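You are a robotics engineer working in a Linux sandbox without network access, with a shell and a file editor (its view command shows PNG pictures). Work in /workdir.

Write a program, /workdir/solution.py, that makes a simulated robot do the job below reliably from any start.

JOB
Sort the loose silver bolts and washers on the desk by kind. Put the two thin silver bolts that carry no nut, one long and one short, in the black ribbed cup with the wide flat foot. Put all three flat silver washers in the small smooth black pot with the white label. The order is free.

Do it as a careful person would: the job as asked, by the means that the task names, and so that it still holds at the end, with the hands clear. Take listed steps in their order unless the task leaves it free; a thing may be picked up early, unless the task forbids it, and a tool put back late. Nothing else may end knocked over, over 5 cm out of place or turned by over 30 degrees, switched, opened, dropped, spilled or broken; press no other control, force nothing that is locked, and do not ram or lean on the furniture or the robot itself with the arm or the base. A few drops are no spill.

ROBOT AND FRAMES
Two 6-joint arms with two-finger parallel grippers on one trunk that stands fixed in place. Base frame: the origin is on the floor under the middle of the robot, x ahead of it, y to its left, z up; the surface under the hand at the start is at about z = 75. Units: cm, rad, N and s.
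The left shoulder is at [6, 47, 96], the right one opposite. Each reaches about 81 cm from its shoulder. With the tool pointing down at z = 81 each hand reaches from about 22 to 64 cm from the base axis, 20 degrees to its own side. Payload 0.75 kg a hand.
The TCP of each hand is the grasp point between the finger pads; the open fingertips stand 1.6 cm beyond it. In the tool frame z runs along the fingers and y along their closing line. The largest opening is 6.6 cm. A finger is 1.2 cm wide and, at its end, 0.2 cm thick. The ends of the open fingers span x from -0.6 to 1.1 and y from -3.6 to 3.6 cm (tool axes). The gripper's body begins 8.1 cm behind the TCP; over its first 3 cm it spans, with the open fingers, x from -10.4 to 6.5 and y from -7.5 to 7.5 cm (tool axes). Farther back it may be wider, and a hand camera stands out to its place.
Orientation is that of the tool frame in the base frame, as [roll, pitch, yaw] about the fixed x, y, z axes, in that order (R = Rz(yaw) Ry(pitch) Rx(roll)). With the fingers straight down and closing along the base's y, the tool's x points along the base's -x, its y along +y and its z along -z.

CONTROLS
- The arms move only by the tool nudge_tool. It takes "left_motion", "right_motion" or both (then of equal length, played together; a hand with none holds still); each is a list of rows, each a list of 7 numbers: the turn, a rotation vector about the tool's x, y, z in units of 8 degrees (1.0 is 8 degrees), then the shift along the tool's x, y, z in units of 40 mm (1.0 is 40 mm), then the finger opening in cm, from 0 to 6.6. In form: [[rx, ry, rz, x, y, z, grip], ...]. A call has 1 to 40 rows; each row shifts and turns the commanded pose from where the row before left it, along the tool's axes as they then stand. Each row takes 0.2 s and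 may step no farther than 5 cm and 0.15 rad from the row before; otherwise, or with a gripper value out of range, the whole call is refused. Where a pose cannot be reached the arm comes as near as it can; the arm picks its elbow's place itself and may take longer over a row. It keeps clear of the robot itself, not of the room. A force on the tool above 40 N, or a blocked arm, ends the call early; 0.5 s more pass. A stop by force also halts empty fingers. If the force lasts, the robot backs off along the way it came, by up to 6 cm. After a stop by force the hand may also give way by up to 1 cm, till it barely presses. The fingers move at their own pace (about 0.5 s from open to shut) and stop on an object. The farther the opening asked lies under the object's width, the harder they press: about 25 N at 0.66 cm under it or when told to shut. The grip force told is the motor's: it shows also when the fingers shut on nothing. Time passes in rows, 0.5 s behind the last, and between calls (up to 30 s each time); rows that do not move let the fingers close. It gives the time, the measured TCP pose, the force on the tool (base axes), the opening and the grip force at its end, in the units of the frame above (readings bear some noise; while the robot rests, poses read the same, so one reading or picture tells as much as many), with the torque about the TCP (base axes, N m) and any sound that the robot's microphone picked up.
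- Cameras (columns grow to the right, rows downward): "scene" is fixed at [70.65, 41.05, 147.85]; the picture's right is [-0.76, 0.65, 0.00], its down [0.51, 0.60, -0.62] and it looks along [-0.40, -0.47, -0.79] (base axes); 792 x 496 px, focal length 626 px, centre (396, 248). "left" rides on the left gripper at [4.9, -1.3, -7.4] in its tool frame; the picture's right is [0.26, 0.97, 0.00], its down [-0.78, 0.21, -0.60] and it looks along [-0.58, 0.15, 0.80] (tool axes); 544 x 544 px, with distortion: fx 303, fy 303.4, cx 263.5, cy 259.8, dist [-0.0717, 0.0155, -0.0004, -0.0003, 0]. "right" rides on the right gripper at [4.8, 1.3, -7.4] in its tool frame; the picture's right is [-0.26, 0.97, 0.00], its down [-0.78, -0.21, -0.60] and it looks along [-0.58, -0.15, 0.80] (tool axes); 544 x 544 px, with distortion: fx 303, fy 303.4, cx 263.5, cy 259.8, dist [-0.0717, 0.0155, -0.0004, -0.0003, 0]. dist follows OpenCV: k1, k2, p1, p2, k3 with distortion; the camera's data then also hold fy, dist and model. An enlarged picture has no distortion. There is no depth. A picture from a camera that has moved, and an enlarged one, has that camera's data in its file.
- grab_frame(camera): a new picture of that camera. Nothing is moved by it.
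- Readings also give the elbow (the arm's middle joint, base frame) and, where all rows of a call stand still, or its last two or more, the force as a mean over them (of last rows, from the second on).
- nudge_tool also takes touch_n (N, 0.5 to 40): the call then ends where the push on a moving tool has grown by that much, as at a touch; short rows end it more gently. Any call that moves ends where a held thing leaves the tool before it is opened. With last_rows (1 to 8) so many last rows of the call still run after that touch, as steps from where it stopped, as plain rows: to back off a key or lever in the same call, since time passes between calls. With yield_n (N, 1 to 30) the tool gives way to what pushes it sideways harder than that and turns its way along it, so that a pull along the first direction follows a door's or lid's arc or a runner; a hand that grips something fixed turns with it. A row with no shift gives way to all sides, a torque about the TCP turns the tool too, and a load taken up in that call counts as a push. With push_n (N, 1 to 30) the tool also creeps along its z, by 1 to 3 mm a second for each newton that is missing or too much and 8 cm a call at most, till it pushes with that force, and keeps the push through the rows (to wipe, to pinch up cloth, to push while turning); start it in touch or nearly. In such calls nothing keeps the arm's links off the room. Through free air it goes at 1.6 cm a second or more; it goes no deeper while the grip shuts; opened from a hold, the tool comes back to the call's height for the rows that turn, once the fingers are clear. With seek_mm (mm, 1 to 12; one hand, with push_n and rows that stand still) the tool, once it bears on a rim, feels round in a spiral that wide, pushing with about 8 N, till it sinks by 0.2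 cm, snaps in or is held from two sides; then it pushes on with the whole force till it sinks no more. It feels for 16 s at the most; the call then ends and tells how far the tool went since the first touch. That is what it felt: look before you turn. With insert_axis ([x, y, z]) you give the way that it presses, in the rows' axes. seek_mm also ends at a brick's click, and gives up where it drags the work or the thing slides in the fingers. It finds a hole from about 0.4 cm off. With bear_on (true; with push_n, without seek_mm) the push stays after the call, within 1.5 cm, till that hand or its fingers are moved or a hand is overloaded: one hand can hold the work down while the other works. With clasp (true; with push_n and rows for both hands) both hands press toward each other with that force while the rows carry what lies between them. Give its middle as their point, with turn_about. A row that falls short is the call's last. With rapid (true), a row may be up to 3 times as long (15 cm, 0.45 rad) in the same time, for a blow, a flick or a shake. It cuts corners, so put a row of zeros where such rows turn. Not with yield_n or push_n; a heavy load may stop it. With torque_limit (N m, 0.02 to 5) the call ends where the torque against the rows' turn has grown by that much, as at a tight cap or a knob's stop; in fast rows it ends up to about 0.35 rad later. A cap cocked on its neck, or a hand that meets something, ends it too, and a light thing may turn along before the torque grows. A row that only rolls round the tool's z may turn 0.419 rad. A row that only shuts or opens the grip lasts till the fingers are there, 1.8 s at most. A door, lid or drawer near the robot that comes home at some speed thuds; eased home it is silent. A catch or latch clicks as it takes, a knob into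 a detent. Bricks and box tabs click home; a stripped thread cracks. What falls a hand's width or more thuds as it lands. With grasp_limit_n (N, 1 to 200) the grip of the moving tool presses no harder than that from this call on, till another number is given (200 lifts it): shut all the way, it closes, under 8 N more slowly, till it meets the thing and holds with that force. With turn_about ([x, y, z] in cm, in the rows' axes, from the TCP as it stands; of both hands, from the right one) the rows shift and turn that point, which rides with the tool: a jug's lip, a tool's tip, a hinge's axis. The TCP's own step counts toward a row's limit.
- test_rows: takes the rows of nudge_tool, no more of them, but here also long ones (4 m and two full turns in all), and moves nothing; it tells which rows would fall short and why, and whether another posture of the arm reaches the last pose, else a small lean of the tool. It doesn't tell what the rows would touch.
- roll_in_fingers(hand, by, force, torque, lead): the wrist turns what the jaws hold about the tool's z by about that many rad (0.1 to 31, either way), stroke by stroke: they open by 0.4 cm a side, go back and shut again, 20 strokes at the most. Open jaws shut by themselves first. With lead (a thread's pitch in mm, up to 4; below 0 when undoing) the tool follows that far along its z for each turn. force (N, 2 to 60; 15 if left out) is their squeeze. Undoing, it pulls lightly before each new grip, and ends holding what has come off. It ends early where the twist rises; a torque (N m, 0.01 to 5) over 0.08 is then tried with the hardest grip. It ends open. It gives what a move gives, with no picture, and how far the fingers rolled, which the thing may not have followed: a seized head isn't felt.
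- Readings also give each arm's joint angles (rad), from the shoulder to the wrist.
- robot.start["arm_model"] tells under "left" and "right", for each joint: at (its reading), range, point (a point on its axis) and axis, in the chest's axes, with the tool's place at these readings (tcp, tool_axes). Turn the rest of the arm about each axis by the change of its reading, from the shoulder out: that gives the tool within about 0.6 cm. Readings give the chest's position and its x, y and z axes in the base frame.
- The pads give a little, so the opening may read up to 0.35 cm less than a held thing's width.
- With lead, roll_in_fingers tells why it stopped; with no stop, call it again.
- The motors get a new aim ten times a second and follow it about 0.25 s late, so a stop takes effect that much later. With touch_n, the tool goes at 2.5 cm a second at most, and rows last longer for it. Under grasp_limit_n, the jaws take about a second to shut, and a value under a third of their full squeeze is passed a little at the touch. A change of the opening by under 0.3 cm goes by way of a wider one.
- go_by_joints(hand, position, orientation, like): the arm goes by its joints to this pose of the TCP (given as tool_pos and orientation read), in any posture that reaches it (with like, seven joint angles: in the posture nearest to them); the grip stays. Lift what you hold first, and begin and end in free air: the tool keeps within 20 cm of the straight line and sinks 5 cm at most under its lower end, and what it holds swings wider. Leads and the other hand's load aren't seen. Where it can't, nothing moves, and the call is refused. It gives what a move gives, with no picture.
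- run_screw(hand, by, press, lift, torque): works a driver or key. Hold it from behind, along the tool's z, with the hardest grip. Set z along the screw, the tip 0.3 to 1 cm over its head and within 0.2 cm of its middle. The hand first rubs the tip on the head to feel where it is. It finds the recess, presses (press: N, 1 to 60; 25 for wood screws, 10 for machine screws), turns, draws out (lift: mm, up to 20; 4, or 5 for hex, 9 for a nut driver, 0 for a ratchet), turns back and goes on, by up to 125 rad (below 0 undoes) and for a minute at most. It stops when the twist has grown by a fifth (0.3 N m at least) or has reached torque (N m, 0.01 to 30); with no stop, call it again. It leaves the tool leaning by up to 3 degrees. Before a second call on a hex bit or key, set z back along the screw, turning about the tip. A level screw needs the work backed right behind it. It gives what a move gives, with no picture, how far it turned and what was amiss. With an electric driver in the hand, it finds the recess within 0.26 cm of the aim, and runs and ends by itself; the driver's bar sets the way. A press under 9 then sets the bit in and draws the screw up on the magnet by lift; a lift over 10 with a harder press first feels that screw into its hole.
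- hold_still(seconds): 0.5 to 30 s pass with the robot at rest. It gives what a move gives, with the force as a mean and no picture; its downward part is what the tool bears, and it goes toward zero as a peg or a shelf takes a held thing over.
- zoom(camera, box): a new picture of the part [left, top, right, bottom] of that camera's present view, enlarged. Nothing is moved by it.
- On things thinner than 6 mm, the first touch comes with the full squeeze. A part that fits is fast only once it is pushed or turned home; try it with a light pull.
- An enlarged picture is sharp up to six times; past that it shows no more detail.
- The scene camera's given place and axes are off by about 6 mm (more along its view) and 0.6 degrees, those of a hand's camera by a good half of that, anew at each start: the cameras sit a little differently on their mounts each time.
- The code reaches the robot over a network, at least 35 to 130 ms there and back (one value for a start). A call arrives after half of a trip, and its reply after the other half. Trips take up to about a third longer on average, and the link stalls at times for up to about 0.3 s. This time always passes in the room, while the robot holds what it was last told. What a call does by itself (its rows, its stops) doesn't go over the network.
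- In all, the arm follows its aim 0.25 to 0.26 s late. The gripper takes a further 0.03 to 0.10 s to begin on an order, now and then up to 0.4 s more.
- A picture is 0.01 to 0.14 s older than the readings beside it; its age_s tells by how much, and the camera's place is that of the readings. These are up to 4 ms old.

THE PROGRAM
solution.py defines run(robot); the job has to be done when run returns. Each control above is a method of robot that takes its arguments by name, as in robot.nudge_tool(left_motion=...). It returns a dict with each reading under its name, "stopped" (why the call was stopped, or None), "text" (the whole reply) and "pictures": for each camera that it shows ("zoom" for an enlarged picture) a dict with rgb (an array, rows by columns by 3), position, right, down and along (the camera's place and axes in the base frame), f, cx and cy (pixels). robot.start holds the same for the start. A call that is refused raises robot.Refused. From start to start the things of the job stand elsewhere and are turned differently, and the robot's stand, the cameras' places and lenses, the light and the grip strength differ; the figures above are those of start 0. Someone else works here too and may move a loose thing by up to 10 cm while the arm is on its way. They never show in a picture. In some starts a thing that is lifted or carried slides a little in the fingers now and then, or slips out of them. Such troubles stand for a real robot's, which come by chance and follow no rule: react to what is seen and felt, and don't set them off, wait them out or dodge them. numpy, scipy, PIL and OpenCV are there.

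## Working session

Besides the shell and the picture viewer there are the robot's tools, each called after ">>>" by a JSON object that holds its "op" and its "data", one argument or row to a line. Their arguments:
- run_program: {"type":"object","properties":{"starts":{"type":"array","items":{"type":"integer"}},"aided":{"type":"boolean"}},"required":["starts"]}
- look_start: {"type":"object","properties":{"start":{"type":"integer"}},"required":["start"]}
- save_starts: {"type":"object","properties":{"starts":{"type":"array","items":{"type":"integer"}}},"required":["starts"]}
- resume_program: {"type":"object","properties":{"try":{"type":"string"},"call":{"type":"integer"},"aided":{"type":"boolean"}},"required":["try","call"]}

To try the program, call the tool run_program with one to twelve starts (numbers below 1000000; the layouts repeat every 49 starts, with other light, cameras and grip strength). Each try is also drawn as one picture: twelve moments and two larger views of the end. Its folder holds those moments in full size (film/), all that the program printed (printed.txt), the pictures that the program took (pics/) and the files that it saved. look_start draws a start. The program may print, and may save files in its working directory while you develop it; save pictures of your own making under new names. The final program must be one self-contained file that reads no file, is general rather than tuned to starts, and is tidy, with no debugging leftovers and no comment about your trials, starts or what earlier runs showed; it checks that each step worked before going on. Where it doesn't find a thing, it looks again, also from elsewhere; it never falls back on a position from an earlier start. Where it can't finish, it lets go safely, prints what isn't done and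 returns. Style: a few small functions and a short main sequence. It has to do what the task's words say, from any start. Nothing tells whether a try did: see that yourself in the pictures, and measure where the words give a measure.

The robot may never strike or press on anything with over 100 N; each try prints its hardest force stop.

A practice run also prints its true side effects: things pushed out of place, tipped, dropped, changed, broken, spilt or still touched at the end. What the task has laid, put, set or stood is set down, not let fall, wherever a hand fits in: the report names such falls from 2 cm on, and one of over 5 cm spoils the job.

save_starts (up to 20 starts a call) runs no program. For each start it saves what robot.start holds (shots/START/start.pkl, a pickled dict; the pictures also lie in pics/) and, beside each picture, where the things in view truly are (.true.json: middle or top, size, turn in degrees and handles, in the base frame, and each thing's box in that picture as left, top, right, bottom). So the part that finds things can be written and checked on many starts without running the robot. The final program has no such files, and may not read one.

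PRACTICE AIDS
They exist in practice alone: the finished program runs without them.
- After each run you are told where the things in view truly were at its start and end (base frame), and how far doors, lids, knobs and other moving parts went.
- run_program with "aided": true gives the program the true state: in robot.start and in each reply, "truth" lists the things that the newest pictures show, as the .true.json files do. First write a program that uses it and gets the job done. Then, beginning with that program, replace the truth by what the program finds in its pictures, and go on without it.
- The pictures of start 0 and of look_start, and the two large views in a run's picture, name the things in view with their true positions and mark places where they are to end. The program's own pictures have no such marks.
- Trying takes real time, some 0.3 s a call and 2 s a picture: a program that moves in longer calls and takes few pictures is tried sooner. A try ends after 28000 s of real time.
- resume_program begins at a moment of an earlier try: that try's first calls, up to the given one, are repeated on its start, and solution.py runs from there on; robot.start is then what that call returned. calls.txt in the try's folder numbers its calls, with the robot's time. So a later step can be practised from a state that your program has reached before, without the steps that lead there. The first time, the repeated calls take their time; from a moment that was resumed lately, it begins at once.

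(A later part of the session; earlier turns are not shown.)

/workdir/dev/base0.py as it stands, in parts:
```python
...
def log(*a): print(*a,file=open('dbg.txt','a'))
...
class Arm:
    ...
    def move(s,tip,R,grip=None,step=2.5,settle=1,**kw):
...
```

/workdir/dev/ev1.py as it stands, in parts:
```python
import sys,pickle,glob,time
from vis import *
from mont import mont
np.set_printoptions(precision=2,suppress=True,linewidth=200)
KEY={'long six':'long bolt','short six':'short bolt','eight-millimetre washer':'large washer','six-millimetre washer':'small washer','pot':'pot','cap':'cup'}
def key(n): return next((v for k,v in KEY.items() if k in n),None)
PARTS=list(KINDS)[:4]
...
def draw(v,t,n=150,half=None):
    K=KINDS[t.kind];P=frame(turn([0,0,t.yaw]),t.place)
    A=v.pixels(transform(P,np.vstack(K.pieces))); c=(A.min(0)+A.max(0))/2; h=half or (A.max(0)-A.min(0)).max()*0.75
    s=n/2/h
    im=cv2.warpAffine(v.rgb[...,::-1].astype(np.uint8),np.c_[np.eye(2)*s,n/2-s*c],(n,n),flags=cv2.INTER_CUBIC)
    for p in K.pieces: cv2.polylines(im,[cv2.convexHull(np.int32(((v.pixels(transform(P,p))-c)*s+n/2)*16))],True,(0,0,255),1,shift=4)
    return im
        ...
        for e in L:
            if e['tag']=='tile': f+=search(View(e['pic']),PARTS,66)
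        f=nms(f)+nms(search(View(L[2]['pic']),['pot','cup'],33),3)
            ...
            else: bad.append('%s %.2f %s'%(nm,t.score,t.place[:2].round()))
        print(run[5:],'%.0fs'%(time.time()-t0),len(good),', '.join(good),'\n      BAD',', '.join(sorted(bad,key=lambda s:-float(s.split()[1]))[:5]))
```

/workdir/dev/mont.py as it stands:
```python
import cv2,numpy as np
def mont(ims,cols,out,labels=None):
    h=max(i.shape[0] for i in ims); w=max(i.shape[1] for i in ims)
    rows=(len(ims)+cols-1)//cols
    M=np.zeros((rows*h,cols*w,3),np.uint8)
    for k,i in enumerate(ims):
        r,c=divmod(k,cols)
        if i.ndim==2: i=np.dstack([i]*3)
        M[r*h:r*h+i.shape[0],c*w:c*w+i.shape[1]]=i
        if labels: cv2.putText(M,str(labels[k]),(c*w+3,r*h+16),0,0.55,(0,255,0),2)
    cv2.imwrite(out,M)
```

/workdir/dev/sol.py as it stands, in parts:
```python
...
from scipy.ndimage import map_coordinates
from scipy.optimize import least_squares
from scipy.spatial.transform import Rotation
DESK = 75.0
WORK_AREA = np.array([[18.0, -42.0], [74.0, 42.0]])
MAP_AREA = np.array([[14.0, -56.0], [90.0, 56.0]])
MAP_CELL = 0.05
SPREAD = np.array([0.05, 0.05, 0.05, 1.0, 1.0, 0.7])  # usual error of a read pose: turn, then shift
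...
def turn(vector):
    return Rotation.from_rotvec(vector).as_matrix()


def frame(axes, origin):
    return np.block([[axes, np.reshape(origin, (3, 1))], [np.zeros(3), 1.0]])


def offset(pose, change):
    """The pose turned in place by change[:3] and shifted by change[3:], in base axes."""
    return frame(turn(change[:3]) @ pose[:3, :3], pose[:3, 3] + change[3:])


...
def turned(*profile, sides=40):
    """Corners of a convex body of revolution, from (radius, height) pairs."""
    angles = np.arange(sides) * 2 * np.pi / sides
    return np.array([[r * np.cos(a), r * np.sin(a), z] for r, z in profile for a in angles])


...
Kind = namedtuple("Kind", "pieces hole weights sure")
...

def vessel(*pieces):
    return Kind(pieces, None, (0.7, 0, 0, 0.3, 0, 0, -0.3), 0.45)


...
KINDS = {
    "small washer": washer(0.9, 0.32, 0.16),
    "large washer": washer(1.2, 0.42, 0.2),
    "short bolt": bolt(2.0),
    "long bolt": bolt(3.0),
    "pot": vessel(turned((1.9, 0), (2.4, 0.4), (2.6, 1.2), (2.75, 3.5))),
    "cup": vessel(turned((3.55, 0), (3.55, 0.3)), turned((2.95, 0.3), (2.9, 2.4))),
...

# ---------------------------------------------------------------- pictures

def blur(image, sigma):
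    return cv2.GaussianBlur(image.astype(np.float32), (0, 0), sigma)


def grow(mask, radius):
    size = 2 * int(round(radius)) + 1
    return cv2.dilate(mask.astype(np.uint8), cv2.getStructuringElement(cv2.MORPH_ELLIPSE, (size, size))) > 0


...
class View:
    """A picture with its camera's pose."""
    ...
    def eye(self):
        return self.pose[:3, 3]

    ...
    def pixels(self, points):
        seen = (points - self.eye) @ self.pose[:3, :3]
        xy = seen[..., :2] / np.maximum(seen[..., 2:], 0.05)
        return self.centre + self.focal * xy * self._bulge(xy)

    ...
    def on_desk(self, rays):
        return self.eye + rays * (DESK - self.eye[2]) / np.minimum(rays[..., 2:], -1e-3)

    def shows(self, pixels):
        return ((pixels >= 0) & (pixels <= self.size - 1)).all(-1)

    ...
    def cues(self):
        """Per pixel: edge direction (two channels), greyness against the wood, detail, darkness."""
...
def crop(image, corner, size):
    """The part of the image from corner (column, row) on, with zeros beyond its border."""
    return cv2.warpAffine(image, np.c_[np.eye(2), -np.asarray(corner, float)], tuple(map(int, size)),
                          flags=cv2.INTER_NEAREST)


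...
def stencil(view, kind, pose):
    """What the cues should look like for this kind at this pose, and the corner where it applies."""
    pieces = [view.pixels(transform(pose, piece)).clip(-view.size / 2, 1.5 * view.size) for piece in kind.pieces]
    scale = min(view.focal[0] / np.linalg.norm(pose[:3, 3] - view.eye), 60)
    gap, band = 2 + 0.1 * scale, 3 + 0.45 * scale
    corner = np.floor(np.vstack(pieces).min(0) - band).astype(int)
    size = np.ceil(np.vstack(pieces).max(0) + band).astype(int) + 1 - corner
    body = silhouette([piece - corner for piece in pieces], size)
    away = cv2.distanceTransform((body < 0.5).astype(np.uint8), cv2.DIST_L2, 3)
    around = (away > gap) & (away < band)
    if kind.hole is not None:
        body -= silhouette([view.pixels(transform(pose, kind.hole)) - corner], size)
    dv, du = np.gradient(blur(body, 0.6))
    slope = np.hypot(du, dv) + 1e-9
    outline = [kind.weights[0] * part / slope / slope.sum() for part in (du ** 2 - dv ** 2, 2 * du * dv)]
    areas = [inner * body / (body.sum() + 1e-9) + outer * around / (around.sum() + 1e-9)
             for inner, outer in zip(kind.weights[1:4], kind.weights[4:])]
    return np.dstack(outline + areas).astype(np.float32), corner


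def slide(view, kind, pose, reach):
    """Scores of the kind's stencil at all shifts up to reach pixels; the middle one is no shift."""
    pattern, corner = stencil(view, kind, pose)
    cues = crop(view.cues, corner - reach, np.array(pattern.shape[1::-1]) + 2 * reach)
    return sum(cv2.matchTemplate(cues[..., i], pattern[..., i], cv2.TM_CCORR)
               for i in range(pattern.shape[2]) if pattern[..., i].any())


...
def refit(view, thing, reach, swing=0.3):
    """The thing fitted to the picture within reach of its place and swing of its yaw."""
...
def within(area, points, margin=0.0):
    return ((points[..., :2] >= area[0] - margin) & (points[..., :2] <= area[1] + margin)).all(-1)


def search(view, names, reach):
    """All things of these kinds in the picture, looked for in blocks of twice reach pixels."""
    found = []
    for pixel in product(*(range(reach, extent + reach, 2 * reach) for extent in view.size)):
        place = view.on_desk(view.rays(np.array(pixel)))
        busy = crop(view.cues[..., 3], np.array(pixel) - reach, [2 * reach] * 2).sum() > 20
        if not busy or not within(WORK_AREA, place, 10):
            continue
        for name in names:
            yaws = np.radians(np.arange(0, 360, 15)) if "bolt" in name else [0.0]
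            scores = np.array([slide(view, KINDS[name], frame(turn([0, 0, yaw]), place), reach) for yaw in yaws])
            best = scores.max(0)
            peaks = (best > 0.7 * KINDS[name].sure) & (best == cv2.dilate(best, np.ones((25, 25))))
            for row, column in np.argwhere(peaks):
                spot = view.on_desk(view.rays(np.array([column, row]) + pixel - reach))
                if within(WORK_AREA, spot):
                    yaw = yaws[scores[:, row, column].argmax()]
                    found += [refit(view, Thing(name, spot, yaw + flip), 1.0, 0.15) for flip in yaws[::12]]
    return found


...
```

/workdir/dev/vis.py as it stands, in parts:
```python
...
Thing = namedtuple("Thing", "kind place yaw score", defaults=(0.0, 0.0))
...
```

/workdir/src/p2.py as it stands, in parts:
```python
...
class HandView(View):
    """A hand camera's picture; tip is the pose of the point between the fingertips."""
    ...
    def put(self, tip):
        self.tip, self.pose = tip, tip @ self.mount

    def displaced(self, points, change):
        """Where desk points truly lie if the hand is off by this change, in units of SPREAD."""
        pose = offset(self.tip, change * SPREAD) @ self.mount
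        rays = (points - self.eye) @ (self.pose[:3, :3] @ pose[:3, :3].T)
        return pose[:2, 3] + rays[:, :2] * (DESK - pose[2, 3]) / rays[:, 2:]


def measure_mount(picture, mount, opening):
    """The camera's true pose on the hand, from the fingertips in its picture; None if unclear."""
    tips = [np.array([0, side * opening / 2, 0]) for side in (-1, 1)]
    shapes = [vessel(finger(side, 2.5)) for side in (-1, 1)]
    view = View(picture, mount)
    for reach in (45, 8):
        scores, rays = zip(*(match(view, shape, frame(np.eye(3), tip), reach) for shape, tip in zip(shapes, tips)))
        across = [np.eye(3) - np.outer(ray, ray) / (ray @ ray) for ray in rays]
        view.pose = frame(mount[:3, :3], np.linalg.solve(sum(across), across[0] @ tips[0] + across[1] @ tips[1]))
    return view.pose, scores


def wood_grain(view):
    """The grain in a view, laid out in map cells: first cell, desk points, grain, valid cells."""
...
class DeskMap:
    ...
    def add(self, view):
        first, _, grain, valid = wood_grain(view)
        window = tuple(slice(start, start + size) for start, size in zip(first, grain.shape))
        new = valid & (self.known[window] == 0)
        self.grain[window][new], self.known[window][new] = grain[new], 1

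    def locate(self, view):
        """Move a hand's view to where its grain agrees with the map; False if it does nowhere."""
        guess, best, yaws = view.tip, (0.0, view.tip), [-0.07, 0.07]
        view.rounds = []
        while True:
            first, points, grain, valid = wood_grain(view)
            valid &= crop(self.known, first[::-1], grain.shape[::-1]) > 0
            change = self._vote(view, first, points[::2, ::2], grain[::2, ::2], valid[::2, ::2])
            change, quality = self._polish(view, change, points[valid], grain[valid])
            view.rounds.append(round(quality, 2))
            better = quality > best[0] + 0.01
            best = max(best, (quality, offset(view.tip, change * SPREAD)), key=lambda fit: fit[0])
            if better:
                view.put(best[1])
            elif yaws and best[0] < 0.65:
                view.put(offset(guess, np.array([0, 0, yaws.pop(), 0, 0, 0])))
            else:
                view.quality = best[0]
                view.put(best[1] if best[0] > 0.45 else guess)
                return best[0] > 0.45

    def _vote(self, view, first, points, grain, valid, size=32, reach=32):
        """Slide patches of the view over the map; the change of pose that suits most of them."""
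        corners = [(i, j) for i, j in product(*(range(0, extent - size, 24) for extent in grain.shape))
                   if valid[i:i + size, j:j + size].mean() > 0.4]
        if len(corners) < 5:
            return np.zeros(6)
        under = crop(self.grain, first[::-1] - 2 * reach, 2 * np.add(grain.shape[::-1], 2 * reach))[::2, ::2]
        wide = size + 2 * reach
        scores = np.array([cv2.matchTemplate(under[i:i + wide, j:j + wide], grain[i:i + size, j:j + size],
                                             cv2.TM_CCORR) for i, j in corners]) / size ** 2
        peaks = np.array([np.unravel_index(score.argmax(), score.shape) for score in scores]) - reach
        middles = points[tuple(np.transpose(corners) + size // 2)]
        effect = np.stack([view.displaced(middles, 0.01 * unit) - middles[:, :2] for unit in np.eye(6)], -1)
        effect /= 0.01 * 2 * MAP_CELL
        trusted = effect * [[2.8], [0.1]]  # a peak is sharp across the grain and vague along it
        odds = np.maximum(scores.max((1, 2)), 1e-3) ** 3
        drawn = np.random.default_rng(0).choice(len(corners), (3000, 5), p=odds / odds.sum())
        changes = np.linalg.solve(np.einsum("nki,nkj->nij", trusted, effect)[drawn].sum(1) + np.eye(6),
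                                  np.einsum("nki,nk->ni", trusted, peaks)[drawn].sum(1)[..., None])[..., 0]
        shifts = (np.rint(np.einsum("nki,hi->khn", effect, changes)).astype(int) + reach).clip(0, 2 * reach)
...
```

```bash
cd /workdir; python3 - <<'E'
s=open('src/p2.py').read()
i=s.index('    def displaced(self'); j=s.index('def measure_mount')
s=s[:i]+'''    def effect(self, points):
        """How many map cells each desk point shifts by for each unit of SPREAD, and of the map's skew."""
        shifts = []
        for change in 0.01 * np.diag(SPREAD):
            pose = offset(self.tip, change) @ self.mount
            rays = (points - self.eye) @ (self.pose[:3, :3] @ pose[:3, :3].T)
            shifts.append(100 * (pose[:3, 3] + rays * (DESK - pose[2, 3]) / rays[:, 2:] - points)[:, :2])
        away = 0.01 * (points - self.tip[:3, 3])[:, :2]
        return np.stack(shifts + [away[:, ::-1], away * [0, 1]], -1) / MAP_CELL


'''+s[j:]
i=s.index('    def locate(self, view):')
s=s[:i]+'''    def locate(self, view):
        """Move a hand's view to where its grain agrees with the map; False if it does nowhere."""
        guess, fits = view.tip, []
        view.rounds = []
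        for yaw in (0, -0.07, 0.07):
            view.put(offset(guess, np.array([0, 0, yaw, 0, 0, 0])))
            for _ in range(3):
                change, quality = self._align(view)
                view.rounds.append(round(quality, 2))
                view.put(offset(view.tip, change[:6] * SPREAD))
                fits.append((quality, view.tip))
                if quality < 0.25 or np.abs(change[:6]).max() < 0.3:
                    break
            quality, tip = max(fits, key=lambda fit: fit[0])
            if quality > 0.6:
                break
        view.quality = quality
        view.put(tip if quality > 0.45 else guess)
        return quality > 0.45

    def _align(self, view):
        first, points, grain, valid = wood_grain(view)
        valid &= crop(self.known, first[::-1], grain.shape[::-1]) > 0
        view.area = valid.sum() * MAP_CELL ** 2
        if valid.sum() * MAP_CELL ** 2 < 40:
            return np.zeros(8), 0.0
        change = self._vote(view, first, points[::2, ::2], grain[::2, ::2], valid[::2, ::2])
        stride = valid.sum() // 9000
        return self._polish(view, change, points[valid][::stride], grain[valid][::stride])

    def _vote(self, view, first, points, grain, valid, size=32, reach=36):
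        """Slide patches of the view over the map; the change of pose that suits most of them."""
        corners = [(i, j) for i, j in product(*(range(0, extent - size, 24) for extent in grain.shape))
                   if valid[i:i + size, j:j + size].mean() > 0.4]
        if len(corners) < 5:
            return np.zeros(8)
        under = crop(self.grain, first[::-1] - 2 * reach, 2 * np.add(grain.shape[::-1], 2 * reach))[::2, ::2]
        wide = size + 2 * reach
        scores = np.array([cv2.matchTemplate(under[i:i + wide, j:j + wide], grain[i:i + size, j:j + size],
                                             cv2.TM_CCORR) for i, j in corners]) / size ** 2
        peaks = np.array([np.unravel_index(score.argmax(), score.shape) for score in scores]) - reach
        effect = view.effect(points[tuple(np.transpose(corners) + size // 2)]) / 2

        def votes(changes):
            i, j = (np.rint(changes @ effect.transpose(1, 2, 0)).astype(int) + reach).clip(0, 2 * reach)
            return scores[np.arange(len(corners)), i, j].mean(1) - 0.001 * (changes ** 2).sum(1)

        trusted = effect * [[1.7], [0.05]]  # a peak is sharp across the grain and vague along it
        random, odds = np.random.default_rng(0), np.maximum(scores.max((1, 2)), 1e-3) ** 3
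        drawn = random.choice(len(corners), (3000, 5), p=odds / odds.sum())
        changes = np.linalg.solve(np.einsum("nki,nkj->nij", trusted, effect)[drawn].sum(1) + np.eye(8),
                                  np.einsum("nki,nk->ni", trusted, peaks)[drawn].sum(1)[..., None])[..., 0]
        changes[0] = 0
        for _ in range(25):
            best = changes[np.argsort(-votes(changes))[:150]]
            one, two, three = random.choice(best, (3, 450))
            changes = np.vstack([best, one + 0.5 * (two - three)])
        return changes[0]

    def _polish(self, view, change, points, grain):
        """The change of pose refined on all of the grain, and how well that then correlates."""
        cells, effect = (points[:, :2] - MAP_AREA[0]) / MAP_CELL, view.effect(points)

        def mapped(change, aside=0.0):
            return map_coordinates(self.grain, (cells + effect @ change + aside).T, order=1, output=float)

        def cost(change):
            ahead, behind = (np.array([mapped(change, way * unit) * grain for unit in np.eye(2)]) for way in (0.5, -0.5))
            slope = np.einsum("kn,nki->i", ahead - behind, effect) / len(grain)
            return 3e-4 * change @ change - (ahead + behind).mean() / 2, 6e-4 * change - slope

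        change = minimize(cost, change, jac=True, method="L-BFGS-B", options={"maxfun": 50, "maxls": 5}).x
        return change, np.corrcoef(mapped(change), grain)[0, 1]
'''
s=s.replace("/ 7)","/ 9)")
open('src/p2.py','w').write(s)
E
sed -i 's/import least_squares/import minimize/' src/p1.py
cat src/p1.py src/p2.py > dev/sol.py
export OMP_NUM_THREADS=1 OPENBLAS_NUM_THREADS=1
(python3 dev/ev3.py 003_start1 003_start2 003_start9 004_start0 004_start12 > dev/r1.txt 2>&1 &  python3 dev/ev3.py 004_start13 004_start14 004_start17 004_start3 004_start7 004_start8 > dev/r2.txt 2>&1; wait); head -20 dev/r1.txt; grep -h "q 0.[0-6]" dev/r?.txt
```

```text
003_start1 1.5
h10 eight-millim True q 0.85 A 286 [-0.4  -4.74  6.26] [-0.9   1.61  0.38] 1.6s 0.84 0.84 0.85
low eight-millim True q 0.87 A 183 [ 0.69 -4.54  6.74] [-1.03  1.28  0.03] 1.3s 0.84 0.86 0.87
h10 six-millimet True q 0.87 A 240 [ 0.43 -4.38  7.5 ] [-0.98  1.    0.18] 2.1s 0.84 0.87 0.87
low six-millimet True q 0.83 A 157 [ 0.49 -4.    7.66] [-1.13  1.11  0.11] 1.7s 0.82 0.83 0.83
h10 six-millimet True q 0.88 A 291 [-1.09 -4.71  6.94] [-0.82  0.08 -0.04] 2.2s 0.84 0.88 0.88
low six-millimet True q 0.90 A 166 [-1.55 -4.23  7.34] [-0.69  0.5   0.16] 1.6s 0.85 0.9 0.9
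h10 small black  True q 0.89 A 145 [-3.42 -5.4   5.29] [-0.8   0.84  0.56] 1.5s 0.81 0.88 0.89
low small black  True q 0.91 A 137 [-3.23 -5.66  5.68] [-0.81  0.86  0.53] 1.8s 0.45 0.9 0.91
h10 long six-mil True q 0.88 A 332 [ 2.33  1.2  -1.9 ] [-0.36  0.61 -0.4 ] 2.1s 0.85 0.88 0.87
low long six-mil True q 0.86 A 211 [ 1.94  1.35 -2.33] [-0.32  0.74  0.17] 1.4s 0.84 0.86 0.86
h10 short six-mi True q 0.89 A 257 [ 2.39  0.48 -2.13] [-0.26  0.8  -0.42] 2.2s 0.87 0.89 0.89
low short six-mi True q 0.89 A 182 [ 2.14  0.75 -2.28] [-0.22  0.82  0.12] 1.5s 0.87 0.89 0.89
h10 ribbed end c True q 0.88 A 219 [ 2.65  0.78 -1.38] [-0.37  0.68  0.05] 1.7s 0.86 0.87 0.88
low ribbed end c True q 0.87 A 179 [ 2.66  0.83 -1.45] [-0.39  0.65  0.04] 1.5s 0.86 0.87 0.87
003_start2 1.0
h10 eight-millim True q 0.86 A 196 [-0.49 -1.36  0.17] [ 1.81  0.57 -0.5 ] 1.1s 0.85 0.86
low eight-millim True q 0.85 A 121 [-0.64 -1.63  0.28] [ 1.78  0.43 -0.14] 1.3s 0.85 0.84 0.84
h10 six-millimet True q 0.84 A 304 [-0.8  -1.35 -0.02] [ 1.59  0.62 -0.65] 2.3s 0.84 0.84 0.84
low six-millimet True q 0.83 A 190 [-0.7  -1.28  0.04] [ 1.54  0.52 -0.39] 1.6s 0.82 0.83 0.83
low six-millimet True q 0.68 A 149 [-4.14  0.27  0.79] [ 1.81 -1.43  0.17] 1.3s 0.66 0.68
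h10 ribbed end c True q 0.61 A 219 [-1.62 -0.18  2.62] [ 0.51 -0.03  0.18] 1.1s 0.58 0.61
low ribbed end c True q 0.61 A 159 [-1.77 -0.22  2.99] [0.51 0.02 0.18] 1.0s 0.59 0.61
h10 ribbed end c False q 0.00 A  18 [0. 0. 0.] [0. 0. 0.] 0.3s 0.0 0.0 0.0
low ribbed end c False q 0.00 A   9 [0. 0. 0.] [0. 0. 0.] 0.2s 0.0 0.0 0.0
low eight-millim True q 0.68 A 124 [ 2.35 -1.08 -1.65] [-0.21  1.11 -0.1 ] 1.2s 0.67 0.68
h10 long six-mil True q 0.61 A 325 [-1.51  3.06  2.68] [ 0.06  0.71 -0.01] 2.1s 0.59 0.61 0.6
low long six-mil True q 0.61 A 190 [-1.34  2.8   3.07] [0.08 0.71 0.12] 1.6s 0.57 0.6 0.61
h10 short six-mi True q 0.63 A 307 [-1.13  3.26  3.  ] [0.12 0.74 0.06] 1.2s 0.61 0.63
low short six-mi True q 0.65 A 201 [-0.95  3.14  3.21] [0.19 0.8  0.16] 1.5s 0.65 0.64 0.65
low ribbed end c True q 0.67 A 152 [-1.29  3.48  1.98] [0.35 0.72 0.05] 0.8s 0.65 0.67
```

```bash
cd /workdir; python3 - <<'E'
s=open('src/p2.py').read()
i=s.index('        shifts = []'); j=s.index('def measure_mount')
s=s[:i]+'''        rays, away = points - self.eye, points - self.tip[:3, 3]
        moves = [np.cross(change[:3], away) + change[3:] for change in np.diag(SPREAD)]
        shifts = [(move - rays * move[:, 2:] / rays[:, 2:])[:, :2] for move in moves]
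        return np.stack(shifts + [0.01 * away[:, 1::-1], [0, 0.01] * away[:, :2]], -1) / MAP_CELL


'''+s[j:]
s=s.replace("/ 9)","/ 7)")
open('src/p2.py','w').write(s)
E
cat src/p1.py src/p2.py > dev/sol.py
export OMP_NUM_THREADS=1 OPENBLAS_NUM_THREADS=1
(python3 dev/ev3.py 003_start1 003_start2 003_start9 004_start0 004_start12 > dev/r1.txt 2>&1 &  python3 dev/ev3.py 004_start13 004_start14 004_start17 004_start3 004_start7 004_start8 > dev/r2.txt 2>&1; wait); head -20 dev/r1.txt; grep -h "q 0.[0-6]" dev/r?.txt
```

```text
003_start1 1.3
h10 eight-millim True q 0.83 A 390 [ 0.42 -4.76  6.37] [-0.94  1.24  0.12] 1.5s 0.81 0.83
low eight-millim True q 0.85 A 222 [ 0.55 -4.51  6.89] [-1.03  1.25  0.04] 1.0s 0.82 0.85
h10 six-millimet True q 0.85 A 322 [ 0.57 -4.19  7.3 ] [-0.96  1.    0.18] 1.0s 0.83 0.85
low six-millimet True q 0.84 A 187 [ 0.73 -4.01  7.8 ] [-1.14  1.06  0.1 ] 1.0s 0.83 0.84
h10 six-millimet True q 0.87 A 378 [-1.76 -4.43  6.87] [-0.6   0.43  0.24] 2.0s 0.8 0.86 0.87
low six-millimet True q 0.88 A 196 [-1.52 -4.23  7.32] [-0.69  0.5   0.17] 1.2s 0.82 0.87 0.88
h10 small black  True q 0.89 A 247 [-3.41 -5.59  5.33] [-0.83  0.85  0.58] 1.7s 0.76 0.89 0.89
low small black  True q 0.90 A 193 [-3.2  -5.56  5.66] [-0.82  0.83  0.49] 1.4s 0.41 0.84 0.9
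h10 long six-mil True q 0.87 A 443 [ 2.    1.33 -2.02] [-0.28  0.81  0.19] 1.0s 0.85 0.87
low long six-mil True q 0.86 A 245 [ 1.95  1.34 -2.31] [-0.32  0.74  0.16] 0.9s 0.84 0.86
h10 short six-mi True q 0.89 A 332 [ 2.14  0.74 -2.07] [-0.13  0.94  0.27] 1.1s 0.87 0.89
low short six-mi True q 0.88 A 210 [ 2.09  0.79 -2.29] [-0.21  0.85  0.22] 0.8s 0.86 0.88
h10 ribbed end c True q 0.88 A 279 [ 2.7   0.88 -1.32] [-0.35  0.67  0.04] 1.1s 0.87 0.88
low ribbed end c True q 0.88 A 201 [ 2.65  0.77 -1.46] [-0.4   0.66  0.04] 1.0s 0.87 0.88
003_start2 0.8
h10 eight-millim True q 0.83 A 284 [-0.51 -1.4   0.09] [ 1.8   0.61 -0.54] 0.9s 0.81 0.83
low eight-millim True q 0.82 A 157 [-0.51 -1.5   0.14] [ 1.81  0.55 -0.41] 0.8s 0.82 0.82
h10 six-millimet True q 0.83 A 389 [-0.79 -1.37  0.02] [ 1.56  0.57 -0.46] 1.0s 0.81 0.83
low six-millimet True q 0.81 A 225 [-0.69 -1.31  0.17] [ 1.52  0.53 -0.33] 0.6s 0.79 0.81
h10 ribbed end c True q 0.61 A 282 [-1.56 -0.17  2.76] [0.53 0.01 0.19] 1.3s 0.59 0.61
low ribbed end c True q 0.60 A 186 [-1.65 -0.09  2.73] [0.53 0.06 0.21] 0.9s 0.58 0.6
h10 ribbed end c True q 0.69 A 249 [-1.37  1.74 -0.11] [ 0.79 -2.11 -0.22] 1.3s 0.68 0.69
h10 ribbed end c False q 0.00 A  36 [0. 0. 0.] [0. 0. 0.] 0.4s 0.0 0.0 0.0
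low ribbed end c False q 0.00 A  25 [0. 0. 0.] [0. 0. 0.] 0.3s 0.0 0.0 0.0
low eight-millim True q 0.69 A 148 [ 2.5  -1.06 -1.5 ] [-0.22  1.12 -0.09] 1.0s 0.67 0.69
h10 long six-mil True q 0.58 A 416 [-1.36  2.98  2.83] [0.03 0.67 0.02] 4.8s 0.56 0.58 0.55 0.58 0.57 0.58
low long six-mil True q 0.58 A 234 [-1.41  2.84  3.08] [0.08 0.69 0.13] 3.4s 0.55 0.57 0.55 0.57 0.54 0.58
h10 short six-mi True q 0.60 A 397 [-1.15  3.33  2.74] [0.13 0.76 0.07] 3.6s 0.59 0.59 0.57 0.59 0.58 0.6
low short six-mi True q 0.64 A 236 [-0.94  3.1   3.28] [0.18 0.77 0.16] 1.1s 0.63 0.64
h10 ribbed end c True q 0.69 A 302 [-1.25  3.39  1.92] [ 0.34  0.66 -0.02] 2.1s 0.68 0.69
low ribbed end c True q 0.67 A 209 [-1.23  3.63  1.82] [0.36 0.69 0.1 ] 1.0s 0.66 0.67
```

```bash
cd /workdir; sed -i 's/^from vis import/from sol import/' dev/ev1.py; cat > dev/ev4.py <<'E'
from ev1 import *
ims=[];lab=[]
for run in sorted(glob.glob('runs/00[34]*')):
    V=pickle.load(open(f'{run}/views.pkl','rb')); line=[]
    for tag,pic,tip,mount,op,ok,T in V:
        k=key(tag); v=HandView(pic,tip,mount,op)
        c=[t for t in T if key(t['name'])==k]
        if not c: continue
        t=min(c,key=lambda t:np.linalg.norm(t['centre'][:2]-tip[:2,3]))
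        P=np.r_[t['centre'][:2],75.]
        if k in PARTS:
            f={n:max((refit(v,Thing(n,P,np.radians(t['yaw'])+fl),2.5) for fl in((0,np.pi) if 'bolt' in n else (0,))),key=lambda q:q.score) for n in PARTS if n[-4:]==k[-4:]}
            o=max(q.score for n,q in f.items() if n!=k); f=f[k]
        else: f=refit(v,Thing(k,P),2.5);o=0
        if tag.startswith('h10'): last=f; line.append(''.join(w[0] for w in k.split()))
        line.append('%.2f/%.2f'%(f.score,o))
        if tag.startswith('low'): line.append('d%.2f |'%np.linalg.norm(f.place-last.place)); ims.append(draw(v,f,120));lab.append(run[14:]+' %.2f'%f.score)
    print(run[14:],*line)
mont(ims,13,'dev/a.png',lab)
E
time python3 dev/ev4.py
```

```text
1 lw 0.49/0.25 0.57/0.30 d0.02 | sw 0.51/0.37 0.61/0.26 d0.02 | sw 0.45/0.31 0.67/0.34 d0.05 | p 0.77/0.00 0.87/0.00 d0.08 | lb 0.74/0.67 0.72/0.69 d0.02 | sb 0.72/0.61 0.70/0.59 d0.06 | c 0.95/0.00 0.76/0.00 d0.01 |
2 lw 0.63/0.28 0.68/0.28 d0.06 | sw 0.75/0.34 0.76/0.33 d0.03 | sw 0.81/0.33 0.78/0.31 d0.10 | p 0.78/0.00 0.77/0.00 d0.12 | lb 0.72/0.67 0.72/0.69 d0.03 | sb 0.47/0.43 0.46/0.43 d0.27 | c 0.93/0.00 0.73/0.00 d0.03 |
9 lw 0.80/0.27 0.65/0.27 d0.06 | sw 0.72/0.27 0.73/0.33 d0.02 | sw 0.85/0.35 0.84/0.30 d0.09 | p 0.90/0.00 0.75/0.00 d0.14 | lb 0.76/0.65 0.75/0.71 d0.15 | sb 0.63/0.59 0.65/0.58 d0.42 | c 0.97/0.00 0.82/0.00 d0.07 |
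0 lw 0.75/0.32 0.78/0.32 d0.02 | sw 0.76/0.40 0.77/0.35 d0.11 | sw 0.86/0.45 0.84/0.38 d0.02 | p 0.90/0.00 0.78/0.00 d0.10 | lb 0.83/0.73 0.88/0.79 d0.06 | sb 0.64/0.52 0.67/0.54 d0.13 | c 0.95/0.00 0.76/0.00 d0.04 |
12 lw 0.51/0.27 0.67/0.27 d0.16 | sw 0.59/0.27 0.67/0.27 d0.15 | sw 0.58/0.33 0.71/0.31 d0.04 | p 0.78/0.00 0.85/0.00 d0.03 | lb 0.73/0.70 0.78/0.76 d0.01 | sb 0.53/0.42 0.58/0.45 d0.08 | c 0.73/0.00 0.84/0.00 d0.04 |
13 lw 0.61/0.28 0.63/0.29 d0.13 | sw 0.73/0.37 0.75/0.32 d0.02 | sw 0.73/0.35 0.78/0.32 d0.06 | p 0.94/0.00 0.74/0.00 d0.04 | lb 0.74/0.69 0.68/0.67 d0.03 | sb 0.62/0.43 0.62/0.45 d0.22 | c 0.87/0.00 0.74/0.00 d0.11 |
14 lw 0.78/0.27 0.77/0.28 d0.05 | sw 0.77/0.35 0.77/0.32 d0.06 | sw 0.83/0.35 0.83/0.34 d0.05 | p 0.86/0.00 0.65/0.00 d0.04 | lb 0.77/0.70 0.75/0.68 d0.02 | sb 0.67/0.44 0.67/0.49 d0.11 | c 0.30/0.00 0.55/0.00 d0.11 |
17 lw 0.56/0.26 0.69/0.27 d0.01 | sw 0.67/0.39 0.74/0.34 d0.09 | sw 0.69/0.36 0.77/0.33 d0.03 | p 0.90/0.00 0.74/0.00 d0.04 | lb 0.71/0.66 0.72/0.70 d0.03 | sb 0.71/0.53 0.69/0.53 d0.10 | c 0.93/0.00 0.81/0.00 d0.01 |
3 lw 0.60/0.22 0.71/0.26 d0.10 | sw 0.63/0.30 0.72/0.28 d0.07 | sw 0.62/0.39 0.74/0.33 d0.06 | p 0.57/0.00 0.73/0.00 d0.17 | lb 0.65/0.63 0.65/0.64 d0.01 | sb 0.68/0.57 0.63/0.54 d0.34 | c 0.96/0.00 0.78/0.00 d0.07 |
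7 lw 0.50/0.22 0.66/0.25 d0.13 | sw 0.54/0.28 0.61/0.25 d0.08 | sw 0.56/0.26 0.71/0.26 d0.09 | p 0.93/0.00 0.79/0.00 d0.04 | lb 0.65/0.64 0.68/0.61 d0.23 | sb 0.62/0.46 0.67/0.52 d0.05 | c 0.91/0.00 0.83/0.00 d0.02 |
8 lw 0.65/0.28 0.72/0.29 d0.02 | sw 0.70/0.29 0.76/0.33 d0.07 | sw 0.75/0.36 0.80/0.28 d0.02 | p 0.60/0.00 0.78/0.00 d0.17 | lb 0.72/0.71 0.74/0.77 d0.15 | sb 0.61/0.48 0.63/0.49 d0.09 | c 0.96/0.00 0.81/0.00 d0.04 |
real	0m44.363s
user	0m38.446s
sys	0m2.450s
```

View /workdir/dev/a.png

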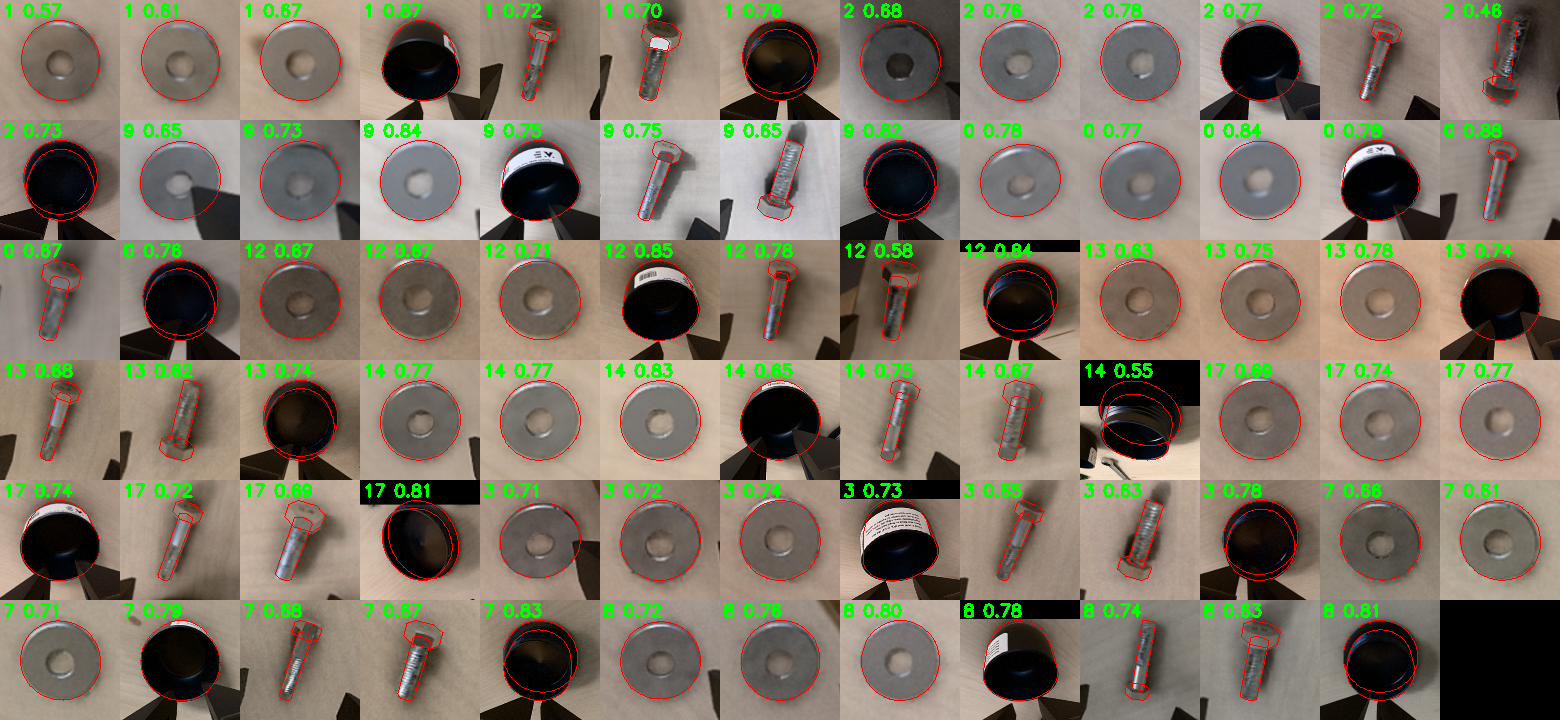

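```bash
cd /workdir; python3 - <<'E'
s=open('src/p1.py').read()
s=s.replace('''    around = (away > gap) & (away < band)
''','''    spread = np.linalg.norm(np.indices(body.shape).T - size / 2, axis=-1).T
    around = ((away > gap) & (away < band)) * spread ** 4  # beyond its ends counts most
''')
s=s.replace('''def vessel(*pieces):''','''def nutted_bolt(nut, shank, height):
    return Kind([turned((nut, 0), (nut, 0.47 * height)), turned((shank, 0), (shank, height - 0.1))], None,
                (0.6, 0.3, 0.35, 0, -0.2, -0.2, -0.3), 0.45)


def vessel(*pieces):''')
s=s.replace('''    "pot": vessel(''','''    "thin post": nutted_bolt(0.7, 0.39, 3.5),
    "thick post": nutted_bolt(0.92, 0.49, 4.1),
    "pot": vessel(''')
i=s.index('def search(')
s=s[:i]+'''def identify(view, names, place, reach):
    """The best fit of any of these kinds near the place."""
    return max((refit(view, Thing(name, place), reach, np.pi) for name in names), key=lambda thing: thing.score)


def search(view, names, reach):
    """All things of these kinds in the picture, looked for in blocks of twice reach pixels."""
    for pixel in product(*(range(reach, extent + reach, 2 * reach) for extent in view.size)):
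        place = view.on_desk(view.rays(np.array(pixel)))
        block = crop(view.cues, np.array(pixel) - reach, [2 * reach] * 2)
        if (block[..., 3] * (1 - block[..., 4])).sum() < 20 or not within(WORK_AREA, place, 10):
            continue
        scores = np.max([slide(view, KINDS[name], frame(turn([0, 0, yaw]), place), reach) for name in names
                         for yaw in np.arange(0, np.pi, 0.35 if "bolt" in name else np.pi)], axis=0)
        for peak in np.argwhere((scores > 0.3) & (scores == cv2.dilate(scores, np.ones((35, 35))))):
            spot = view.on_desk(view.rays(peak[::-1] + pixel - reach))
            if within(WORK_AREA, spot):
                yield identify(view, names, spot, 1.0)
'''
open('src/p1.py','w').write(s)
E
cat src/p1.py src/p2.py > dev/sol.py
sed -i "s/f+=search(View(e\['pic'\]),PARTS,66)/f+=search(View(e['pic']),list(KINDS)[:6],66)/; s/'pot':'pot',/'pot':'pot','yellow bolt':'thin post','big silver bolt':'thick post',/; s/for run in sorted(glob.glob('runs\/00\[34\]\*')):/for run in sorted(glob.glob('runs\/00[34]*'))[int(sys.argv[1])::2]:/" dev/ev1.py
export OMP_NUM_THREADS=1 OPENBLAS_NUM_THREADS=1
(python3 dev/ev1.py 0 > dev/r1.txt 2>&1 &  python3 dev/ev1.py 1 > dev/r2.txt 2>&1; wait); cat dev/r?.txt
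```

```text
003_start1 69s 7 sw 0.84, sw 0.84, lw 0.83, sb 0.78 (0), tp 0.66, c 0.96, p 0.77 
      BAD tp 0.79 [ 54. -35.], lb 0.63 [ 59. -21.], sb 0.62 [ 19. -34.], lb 0.58 [ 66. -25.], sb 0.55 [ 69. -27.]
003_start9 38s 7 lb 0.87 (3), sb 0.79 (2), sw 0.71, lw 0.68, sw 0.66, c 0.93, p 0.88 
      BAD lb 0.77 [59. -6.], tp 0.63 [ 57. -18.], sb 0.54 [ 23. -25.], c 0.48 [59. 33.], lb 0.47 [ 22. -22.]
004_start12 48s 8 lw 0.82, sw 0.82, lb 0.76 (-1), tp 0.74, sb 0.71 (0), sw 0.61, c 0.94, p 0.91 
      BAD sb 0.62 [ 58. -10.], tp 0.49 [56. -9.], c 0.48 [58. 41.], lb 0.45 [22. 30.], lb 0.43 [18. 18.]
004_start14 34s 7 lw 0.81, sw 0.79, lb 0.71 (-2), sw 0.67, sb 0.54 (1), c 0.82, p 0.77 
      BAD tp 0.72 [ 60. -34.], tp 0.68 [ 57. -28.], sb 0.60 [ 63. -19.], lb 0.41 [58. -9.], lb 0.41 [29. 17.]
004_start3 36s 8 sb 0.82 (1), sw 0.78, lb 0.73 (-1), lw 0.73, sw 0.71, tp 0.68, c 0.95, p 0.82 
      BAD tp 0.80 [ 54. -25.], lb 0.70 [ 62. -12.], lb 0.65 [ 58. -10.], tp 0.58 [ 61. -11.], sb 0.54 [60.  1.]
004_start8 107s 7 lb 0.84 (0), sb 0.81 (0), lw 0.80, sw 0.79, sw 0.54, c 0.96, p 0.84 
      BAD tp 0.74 [ 61. -29.], lb 0.71 [ 68. -16.], lb 0.66 [ 67. -38.], lb 0.66 [ 71. -18.], tp 0.61 [ 58. -23.]
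003_start2 44s 9 tp 0.80, sw 0.78, lb 0.74 (1), lw 0.69, tp 0.68, sb 0.62 (-1), sw 0.54, c 0.92, p 0.74 
      BAD lb 0.70 [ 54. -19.], sb 0.43 [ 43. -32.], lb 0.41 [20. 19.], lb 0.41 [ 19. -24.], lb 0.40 [19.  9.]
004_start0 78s 7 lw 0.86, sw 0.84, sw 0.82, lb 0.81 (-1), sb 0.71 (0), c 0.96, p 0.77 
      BAD sb 0.76 [ 58. -33.], tp 0.69 [ 59. -31.], tp 0.62 [ 55. -25.], lb 0.58 [ 66. -17.], sb 0.57 [ 64. -40.]
004_start13 56s 7 lb 0.86 (-1), lw 0.83, sw 0.82, sw 0.82, sb 0.59 (0), c 0.91, p 0.86 
      BAD lb 0.67 [ 63. -23.], lb 0.60 [ 62. -23.], lb 0.56 [ 53. -12.], lb 0.49 [ 57. -21.], c 0.49 [61. 25.]
004_start17 39s 6 sw 0.84, sw 0.84, sb 0.80 (0), tp 0.70, c 0.94, p 0.84 
      BAD tp 0.83 [ 50. -35.], sb 0.69 [37.  9.], lb 0.63 [ 56. -22.], sb 0.60 [33. -4.], lb 0.60 [ 51. -19.]
004_start7 43s 7 lb 0.86 (2), sb 0.84 (0), sw 0.81, lw 0.79, sw 0.66, c 0.92, p 0.80 
      BAD sb 0.54 [ 47. -19.], p 0.50 [52. 28.], lb 0.49 [ 24. -22.], c 0.49 [57. 33.], tp 0.47 [49. -2.]
```

```bash
cd /workdir; cat > dev/ev5.py <<'E'
from ev1 import *
ims=[];lab=[]
C=[('003_start9',59,-6),('003_start9',23,-25),('003_start1',59,-21),('003_start1',19,-34),('004_start3',62,-12),('004_start8',68,-16),('004_start8',67,-38),('004_start0',58,-33),('004_start14','short'),('004_start13','short'),('003_start2','short'),('003_start2','eight')]
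A=[];B=[]
for run,*q in C:
    L=pickle.load(open(f'runs/{run}/log.pkl','rb')); T=L[2]['truth']
    P=np.array([*q,75.]) if len(q)==2 else np.r_[next(t for t in T if q[0] in t['name'])['centre'][:2],75]
    v=min((View(e['pic']) for e in L if e['tag']=='tile'),key=lambda v:np.abs(v.pixels(P)/v.size-.5).max())
    t=identify(v,PARTS,P,1.5)
    A.append(draw(v,t,130,90)); lab.append('%s %.2f'%(t.kind[:7],t.score))
    c=v.cues; v.rgb=c[...,[2,3,4]]*255; B.append(draw(v,t._replace(kind='small washer'),130,90))
mont(A+B,12,'dev/a.png',lab+['']*12)
E
python3 dev/ev5.py
```

```text
(no output)
```

View /workdir/dev/a.png

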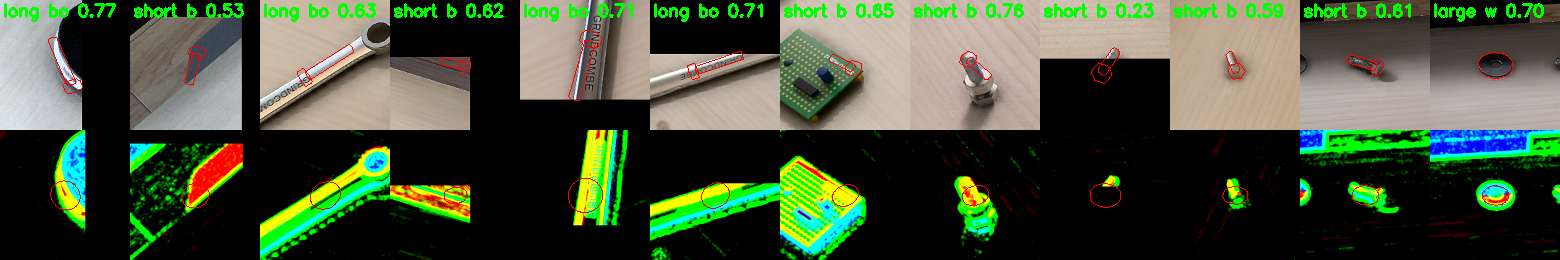

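```bash
cd /workdir; python3 - <<'E'
s=open('src/p1.py').read()
i=s.index('def identify(')
s=s[:i]+'''def best(things):
    return max(things, key=lambda thing: thing.score)


def find_vessel(view, kind):
    """The best fit of the vessel anywhere in the picture."""
    places = np.array([[x, y, DESK] for x, y in product(*(np.arange(*span, 7) + 3.5 for span in WORK_AREA.T))])
    return best(refit(view, Thing(kind, place), 5) for place in places[view.shows(view.pixels(places), 40)])


def find_small(view):
    """The small things that lie by themselves in the picture."""
    tried = []
    for level in (0.3, 0.9):
        blobs = grow(blur(view.cues[..., 3], 1.5) > level, 1).astype(np.uint8)
        for blob in cv2.connectedComponentsWithStats(blobs)[2][1:]:
            corner, size = blob[:2], blob[2:4]
            place = view.on_desk(view.rays(corner + size / 2))
            length = size.max() * np.linalg.norm(place - view.eye) / view.focal[0]
            whole = view.shows(np.array([corner - 1, corner + size])).all()
            fresh = all(np.linalg.norm(place - other) > 0.7 for other in tried)
            if 1.0 < length < 6.5 and whole and fresh and within(WORK_AREA, place):
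                tried.append(place)
                yield best(refit(view, Thing(kind, place), 0.3 + length / 3, np.pi) for kind in SMALL)
'''
s=s.replace('''    def shows(self, pixels):
        return ((pixels >= 0) & (pixels <= self.size - 1)).all(-1)''','''    def shows(self, pixels, margin=0):
        return ((pixels >= -margin) & (pixels <= self.size - 1 + margin)).all(-1)''')
s=s.replace('''

# ---------------------------------------------------------------- pictures''','''VESSELS = ("pot", "cup")
SMALL = [kind for kind in KINDS if kind not in VESSELS]


# ---------------------------------------------------------------- pictures''')
open('src/p1.py','w').write(s)
E
cat src/p1.py src/p2.py > dev/sol.py
sed -i "s/f+=search(.*/f+=find_small(View(e['pic']))/; s/f=nms(f)+nms.*/v=View(L[2]['pic']); n=len(f); f=nms(f)+[find_vessel(v,k) for k in VESSELS]/; s/,len(good),/,n,len(good),/" dev/ev1.py
export OMP_NUM_THREADS=1 OPENBLAS_NUM_THREADS=1
(python3 dev/ev1.py 0 > dev/r1.txt 2>&1 &  python3 dev/ev1.py 1 > dev/r2.txt 2>&1; wait); cat dev/r?.txt
```

```text
003_start1 37s 24 7 sw 0.84, sw 0.84, lw 0.83, sb 0.77 (0), tp 0.66, p 0.78, c 0.96 
      BAD tp 0.79 [ 54. -35.], sb 0.46 [ 32. -33.], sb 0.46 [ 46. -33.], lb 0.40 [ 20. -16.], lb 0.35 [20. 33.]
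003_start9 54s 39 7 lb 0.87 (3), sb 0.79 (1), sw 0.71, sw 0.67, lw 0.66, p 0.88, c 0.94 
      BAD lb 0.45 [ 18. -26.], lb 0.38 [23. -2.], sb 0.38 [69. 11.], lb 0.35 [23. 14.], lb 0.34 [68.  6.]
004_start12 37s 34 6 lw 0.82, sw 0.82, lb 0.75 (0), tp 0.73, p 0.91, c 0.94 
      BAD lb 0.43 [67. 16.], lb 0.38 [ 22. -32.], sb 0.38 [68. 21.], sb 0.38 [ 33. -23.], sb 0.38 [74. 21.]
004_start14 99s 75 5 lw 0.81, sw 0.80, lb 0.71 (-2), sw 0.67, c 0.82 
      BAD p 0.79 [58. -6.], tp 0.72 [ 60. -34.], tp 0.68 [ 57. -28.], sb 0.44 [ 62. -18.], sb 0.34 [ 52. -32.]
004_start3 31s 35 6 sb 0.82 (1), sw 0.78, lb 0.72 (-1), tp 0.68, p 0.82, c 0.95 
      BAD tp 0.80 [ 54. -25.], tp 0.59 [58. -9.], tp 0.58 [ 61. -11.], sb 0.46 [ 46. -23.], lb 0.44 [67. 17.]
004_start8 35s 52 4 sb 0.81 (0), lw 0.80, p 0.85, c 0.96 
      BAD tp 0.75 [ 61. -29.], tp 0.61 [ 58. -23.], tp 0.49 [ 71. -40.], lb 0.48 [ 27. -16.], sb 0.45 [ 53. -27.]
003_start2 60s 30 8 tp 0.79, sw 0.78, lb 0.74 (1), lw 0.69, tp 0.68, sb 0.62 (-1), p 0.75, c 0.93 
      BAD sb 0.43 [ 43. -32.], lb 0.40 [19.  9.], tp 0.37 [ 53. -17.], lb 0.35 [19. 15.], sb 0.34 [52. 40.]
004_start0 44s 40 6 lw 0.86, sw 0.84, sw 0.83, lb 0.80 (-1), p 0.78, c 0.97 
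      BAD sb 0.76 [ 58. -33.], tp 0.62 [ 55. -25.], lb 0.47 [23. -0.], sb 0.40 [ 51. -29.], sb 0.40 [ 52. -42.]
004_start13 23s 18 7 lb 0.86 (-1), lw 0.84, sw 0.83, sw 0.82, sb 0.59 (0), p 0.87, c 0.90 
      BAD lb 0.44 [ 58. -21.], sb 0.44 [ 19. -37.], sb 0.34 [68.  7.], sb 0.30 [20. -1.], sb 0.27 [65. -1.]
004_start17 41s 22 6 sw 0.85, sw 0.84, sb 0.80 (0), tp 0.70, p 0.84, c 0.94 
      BAD tp 0.83 [ 50. -35.], lb 0.63 [ 56. -22.], lb 0.57 [ 17. -35.], sb 0.54 [ 60. -24.], sb 0.44 [ 28. -32.]
004_start7 43s 27 6 lb 0.86 (2), sb 0.83 (0), sw 0.81, lw 0.80, p 0.81, c 0.92 
      BAD sb 0.54 [ 47. -19.], lb 0.44 [ 23. -38.], lb 0.36 [ 19. -16.], tp 0.35 [63. 27.], sb 0.34 [68. 11.]
```

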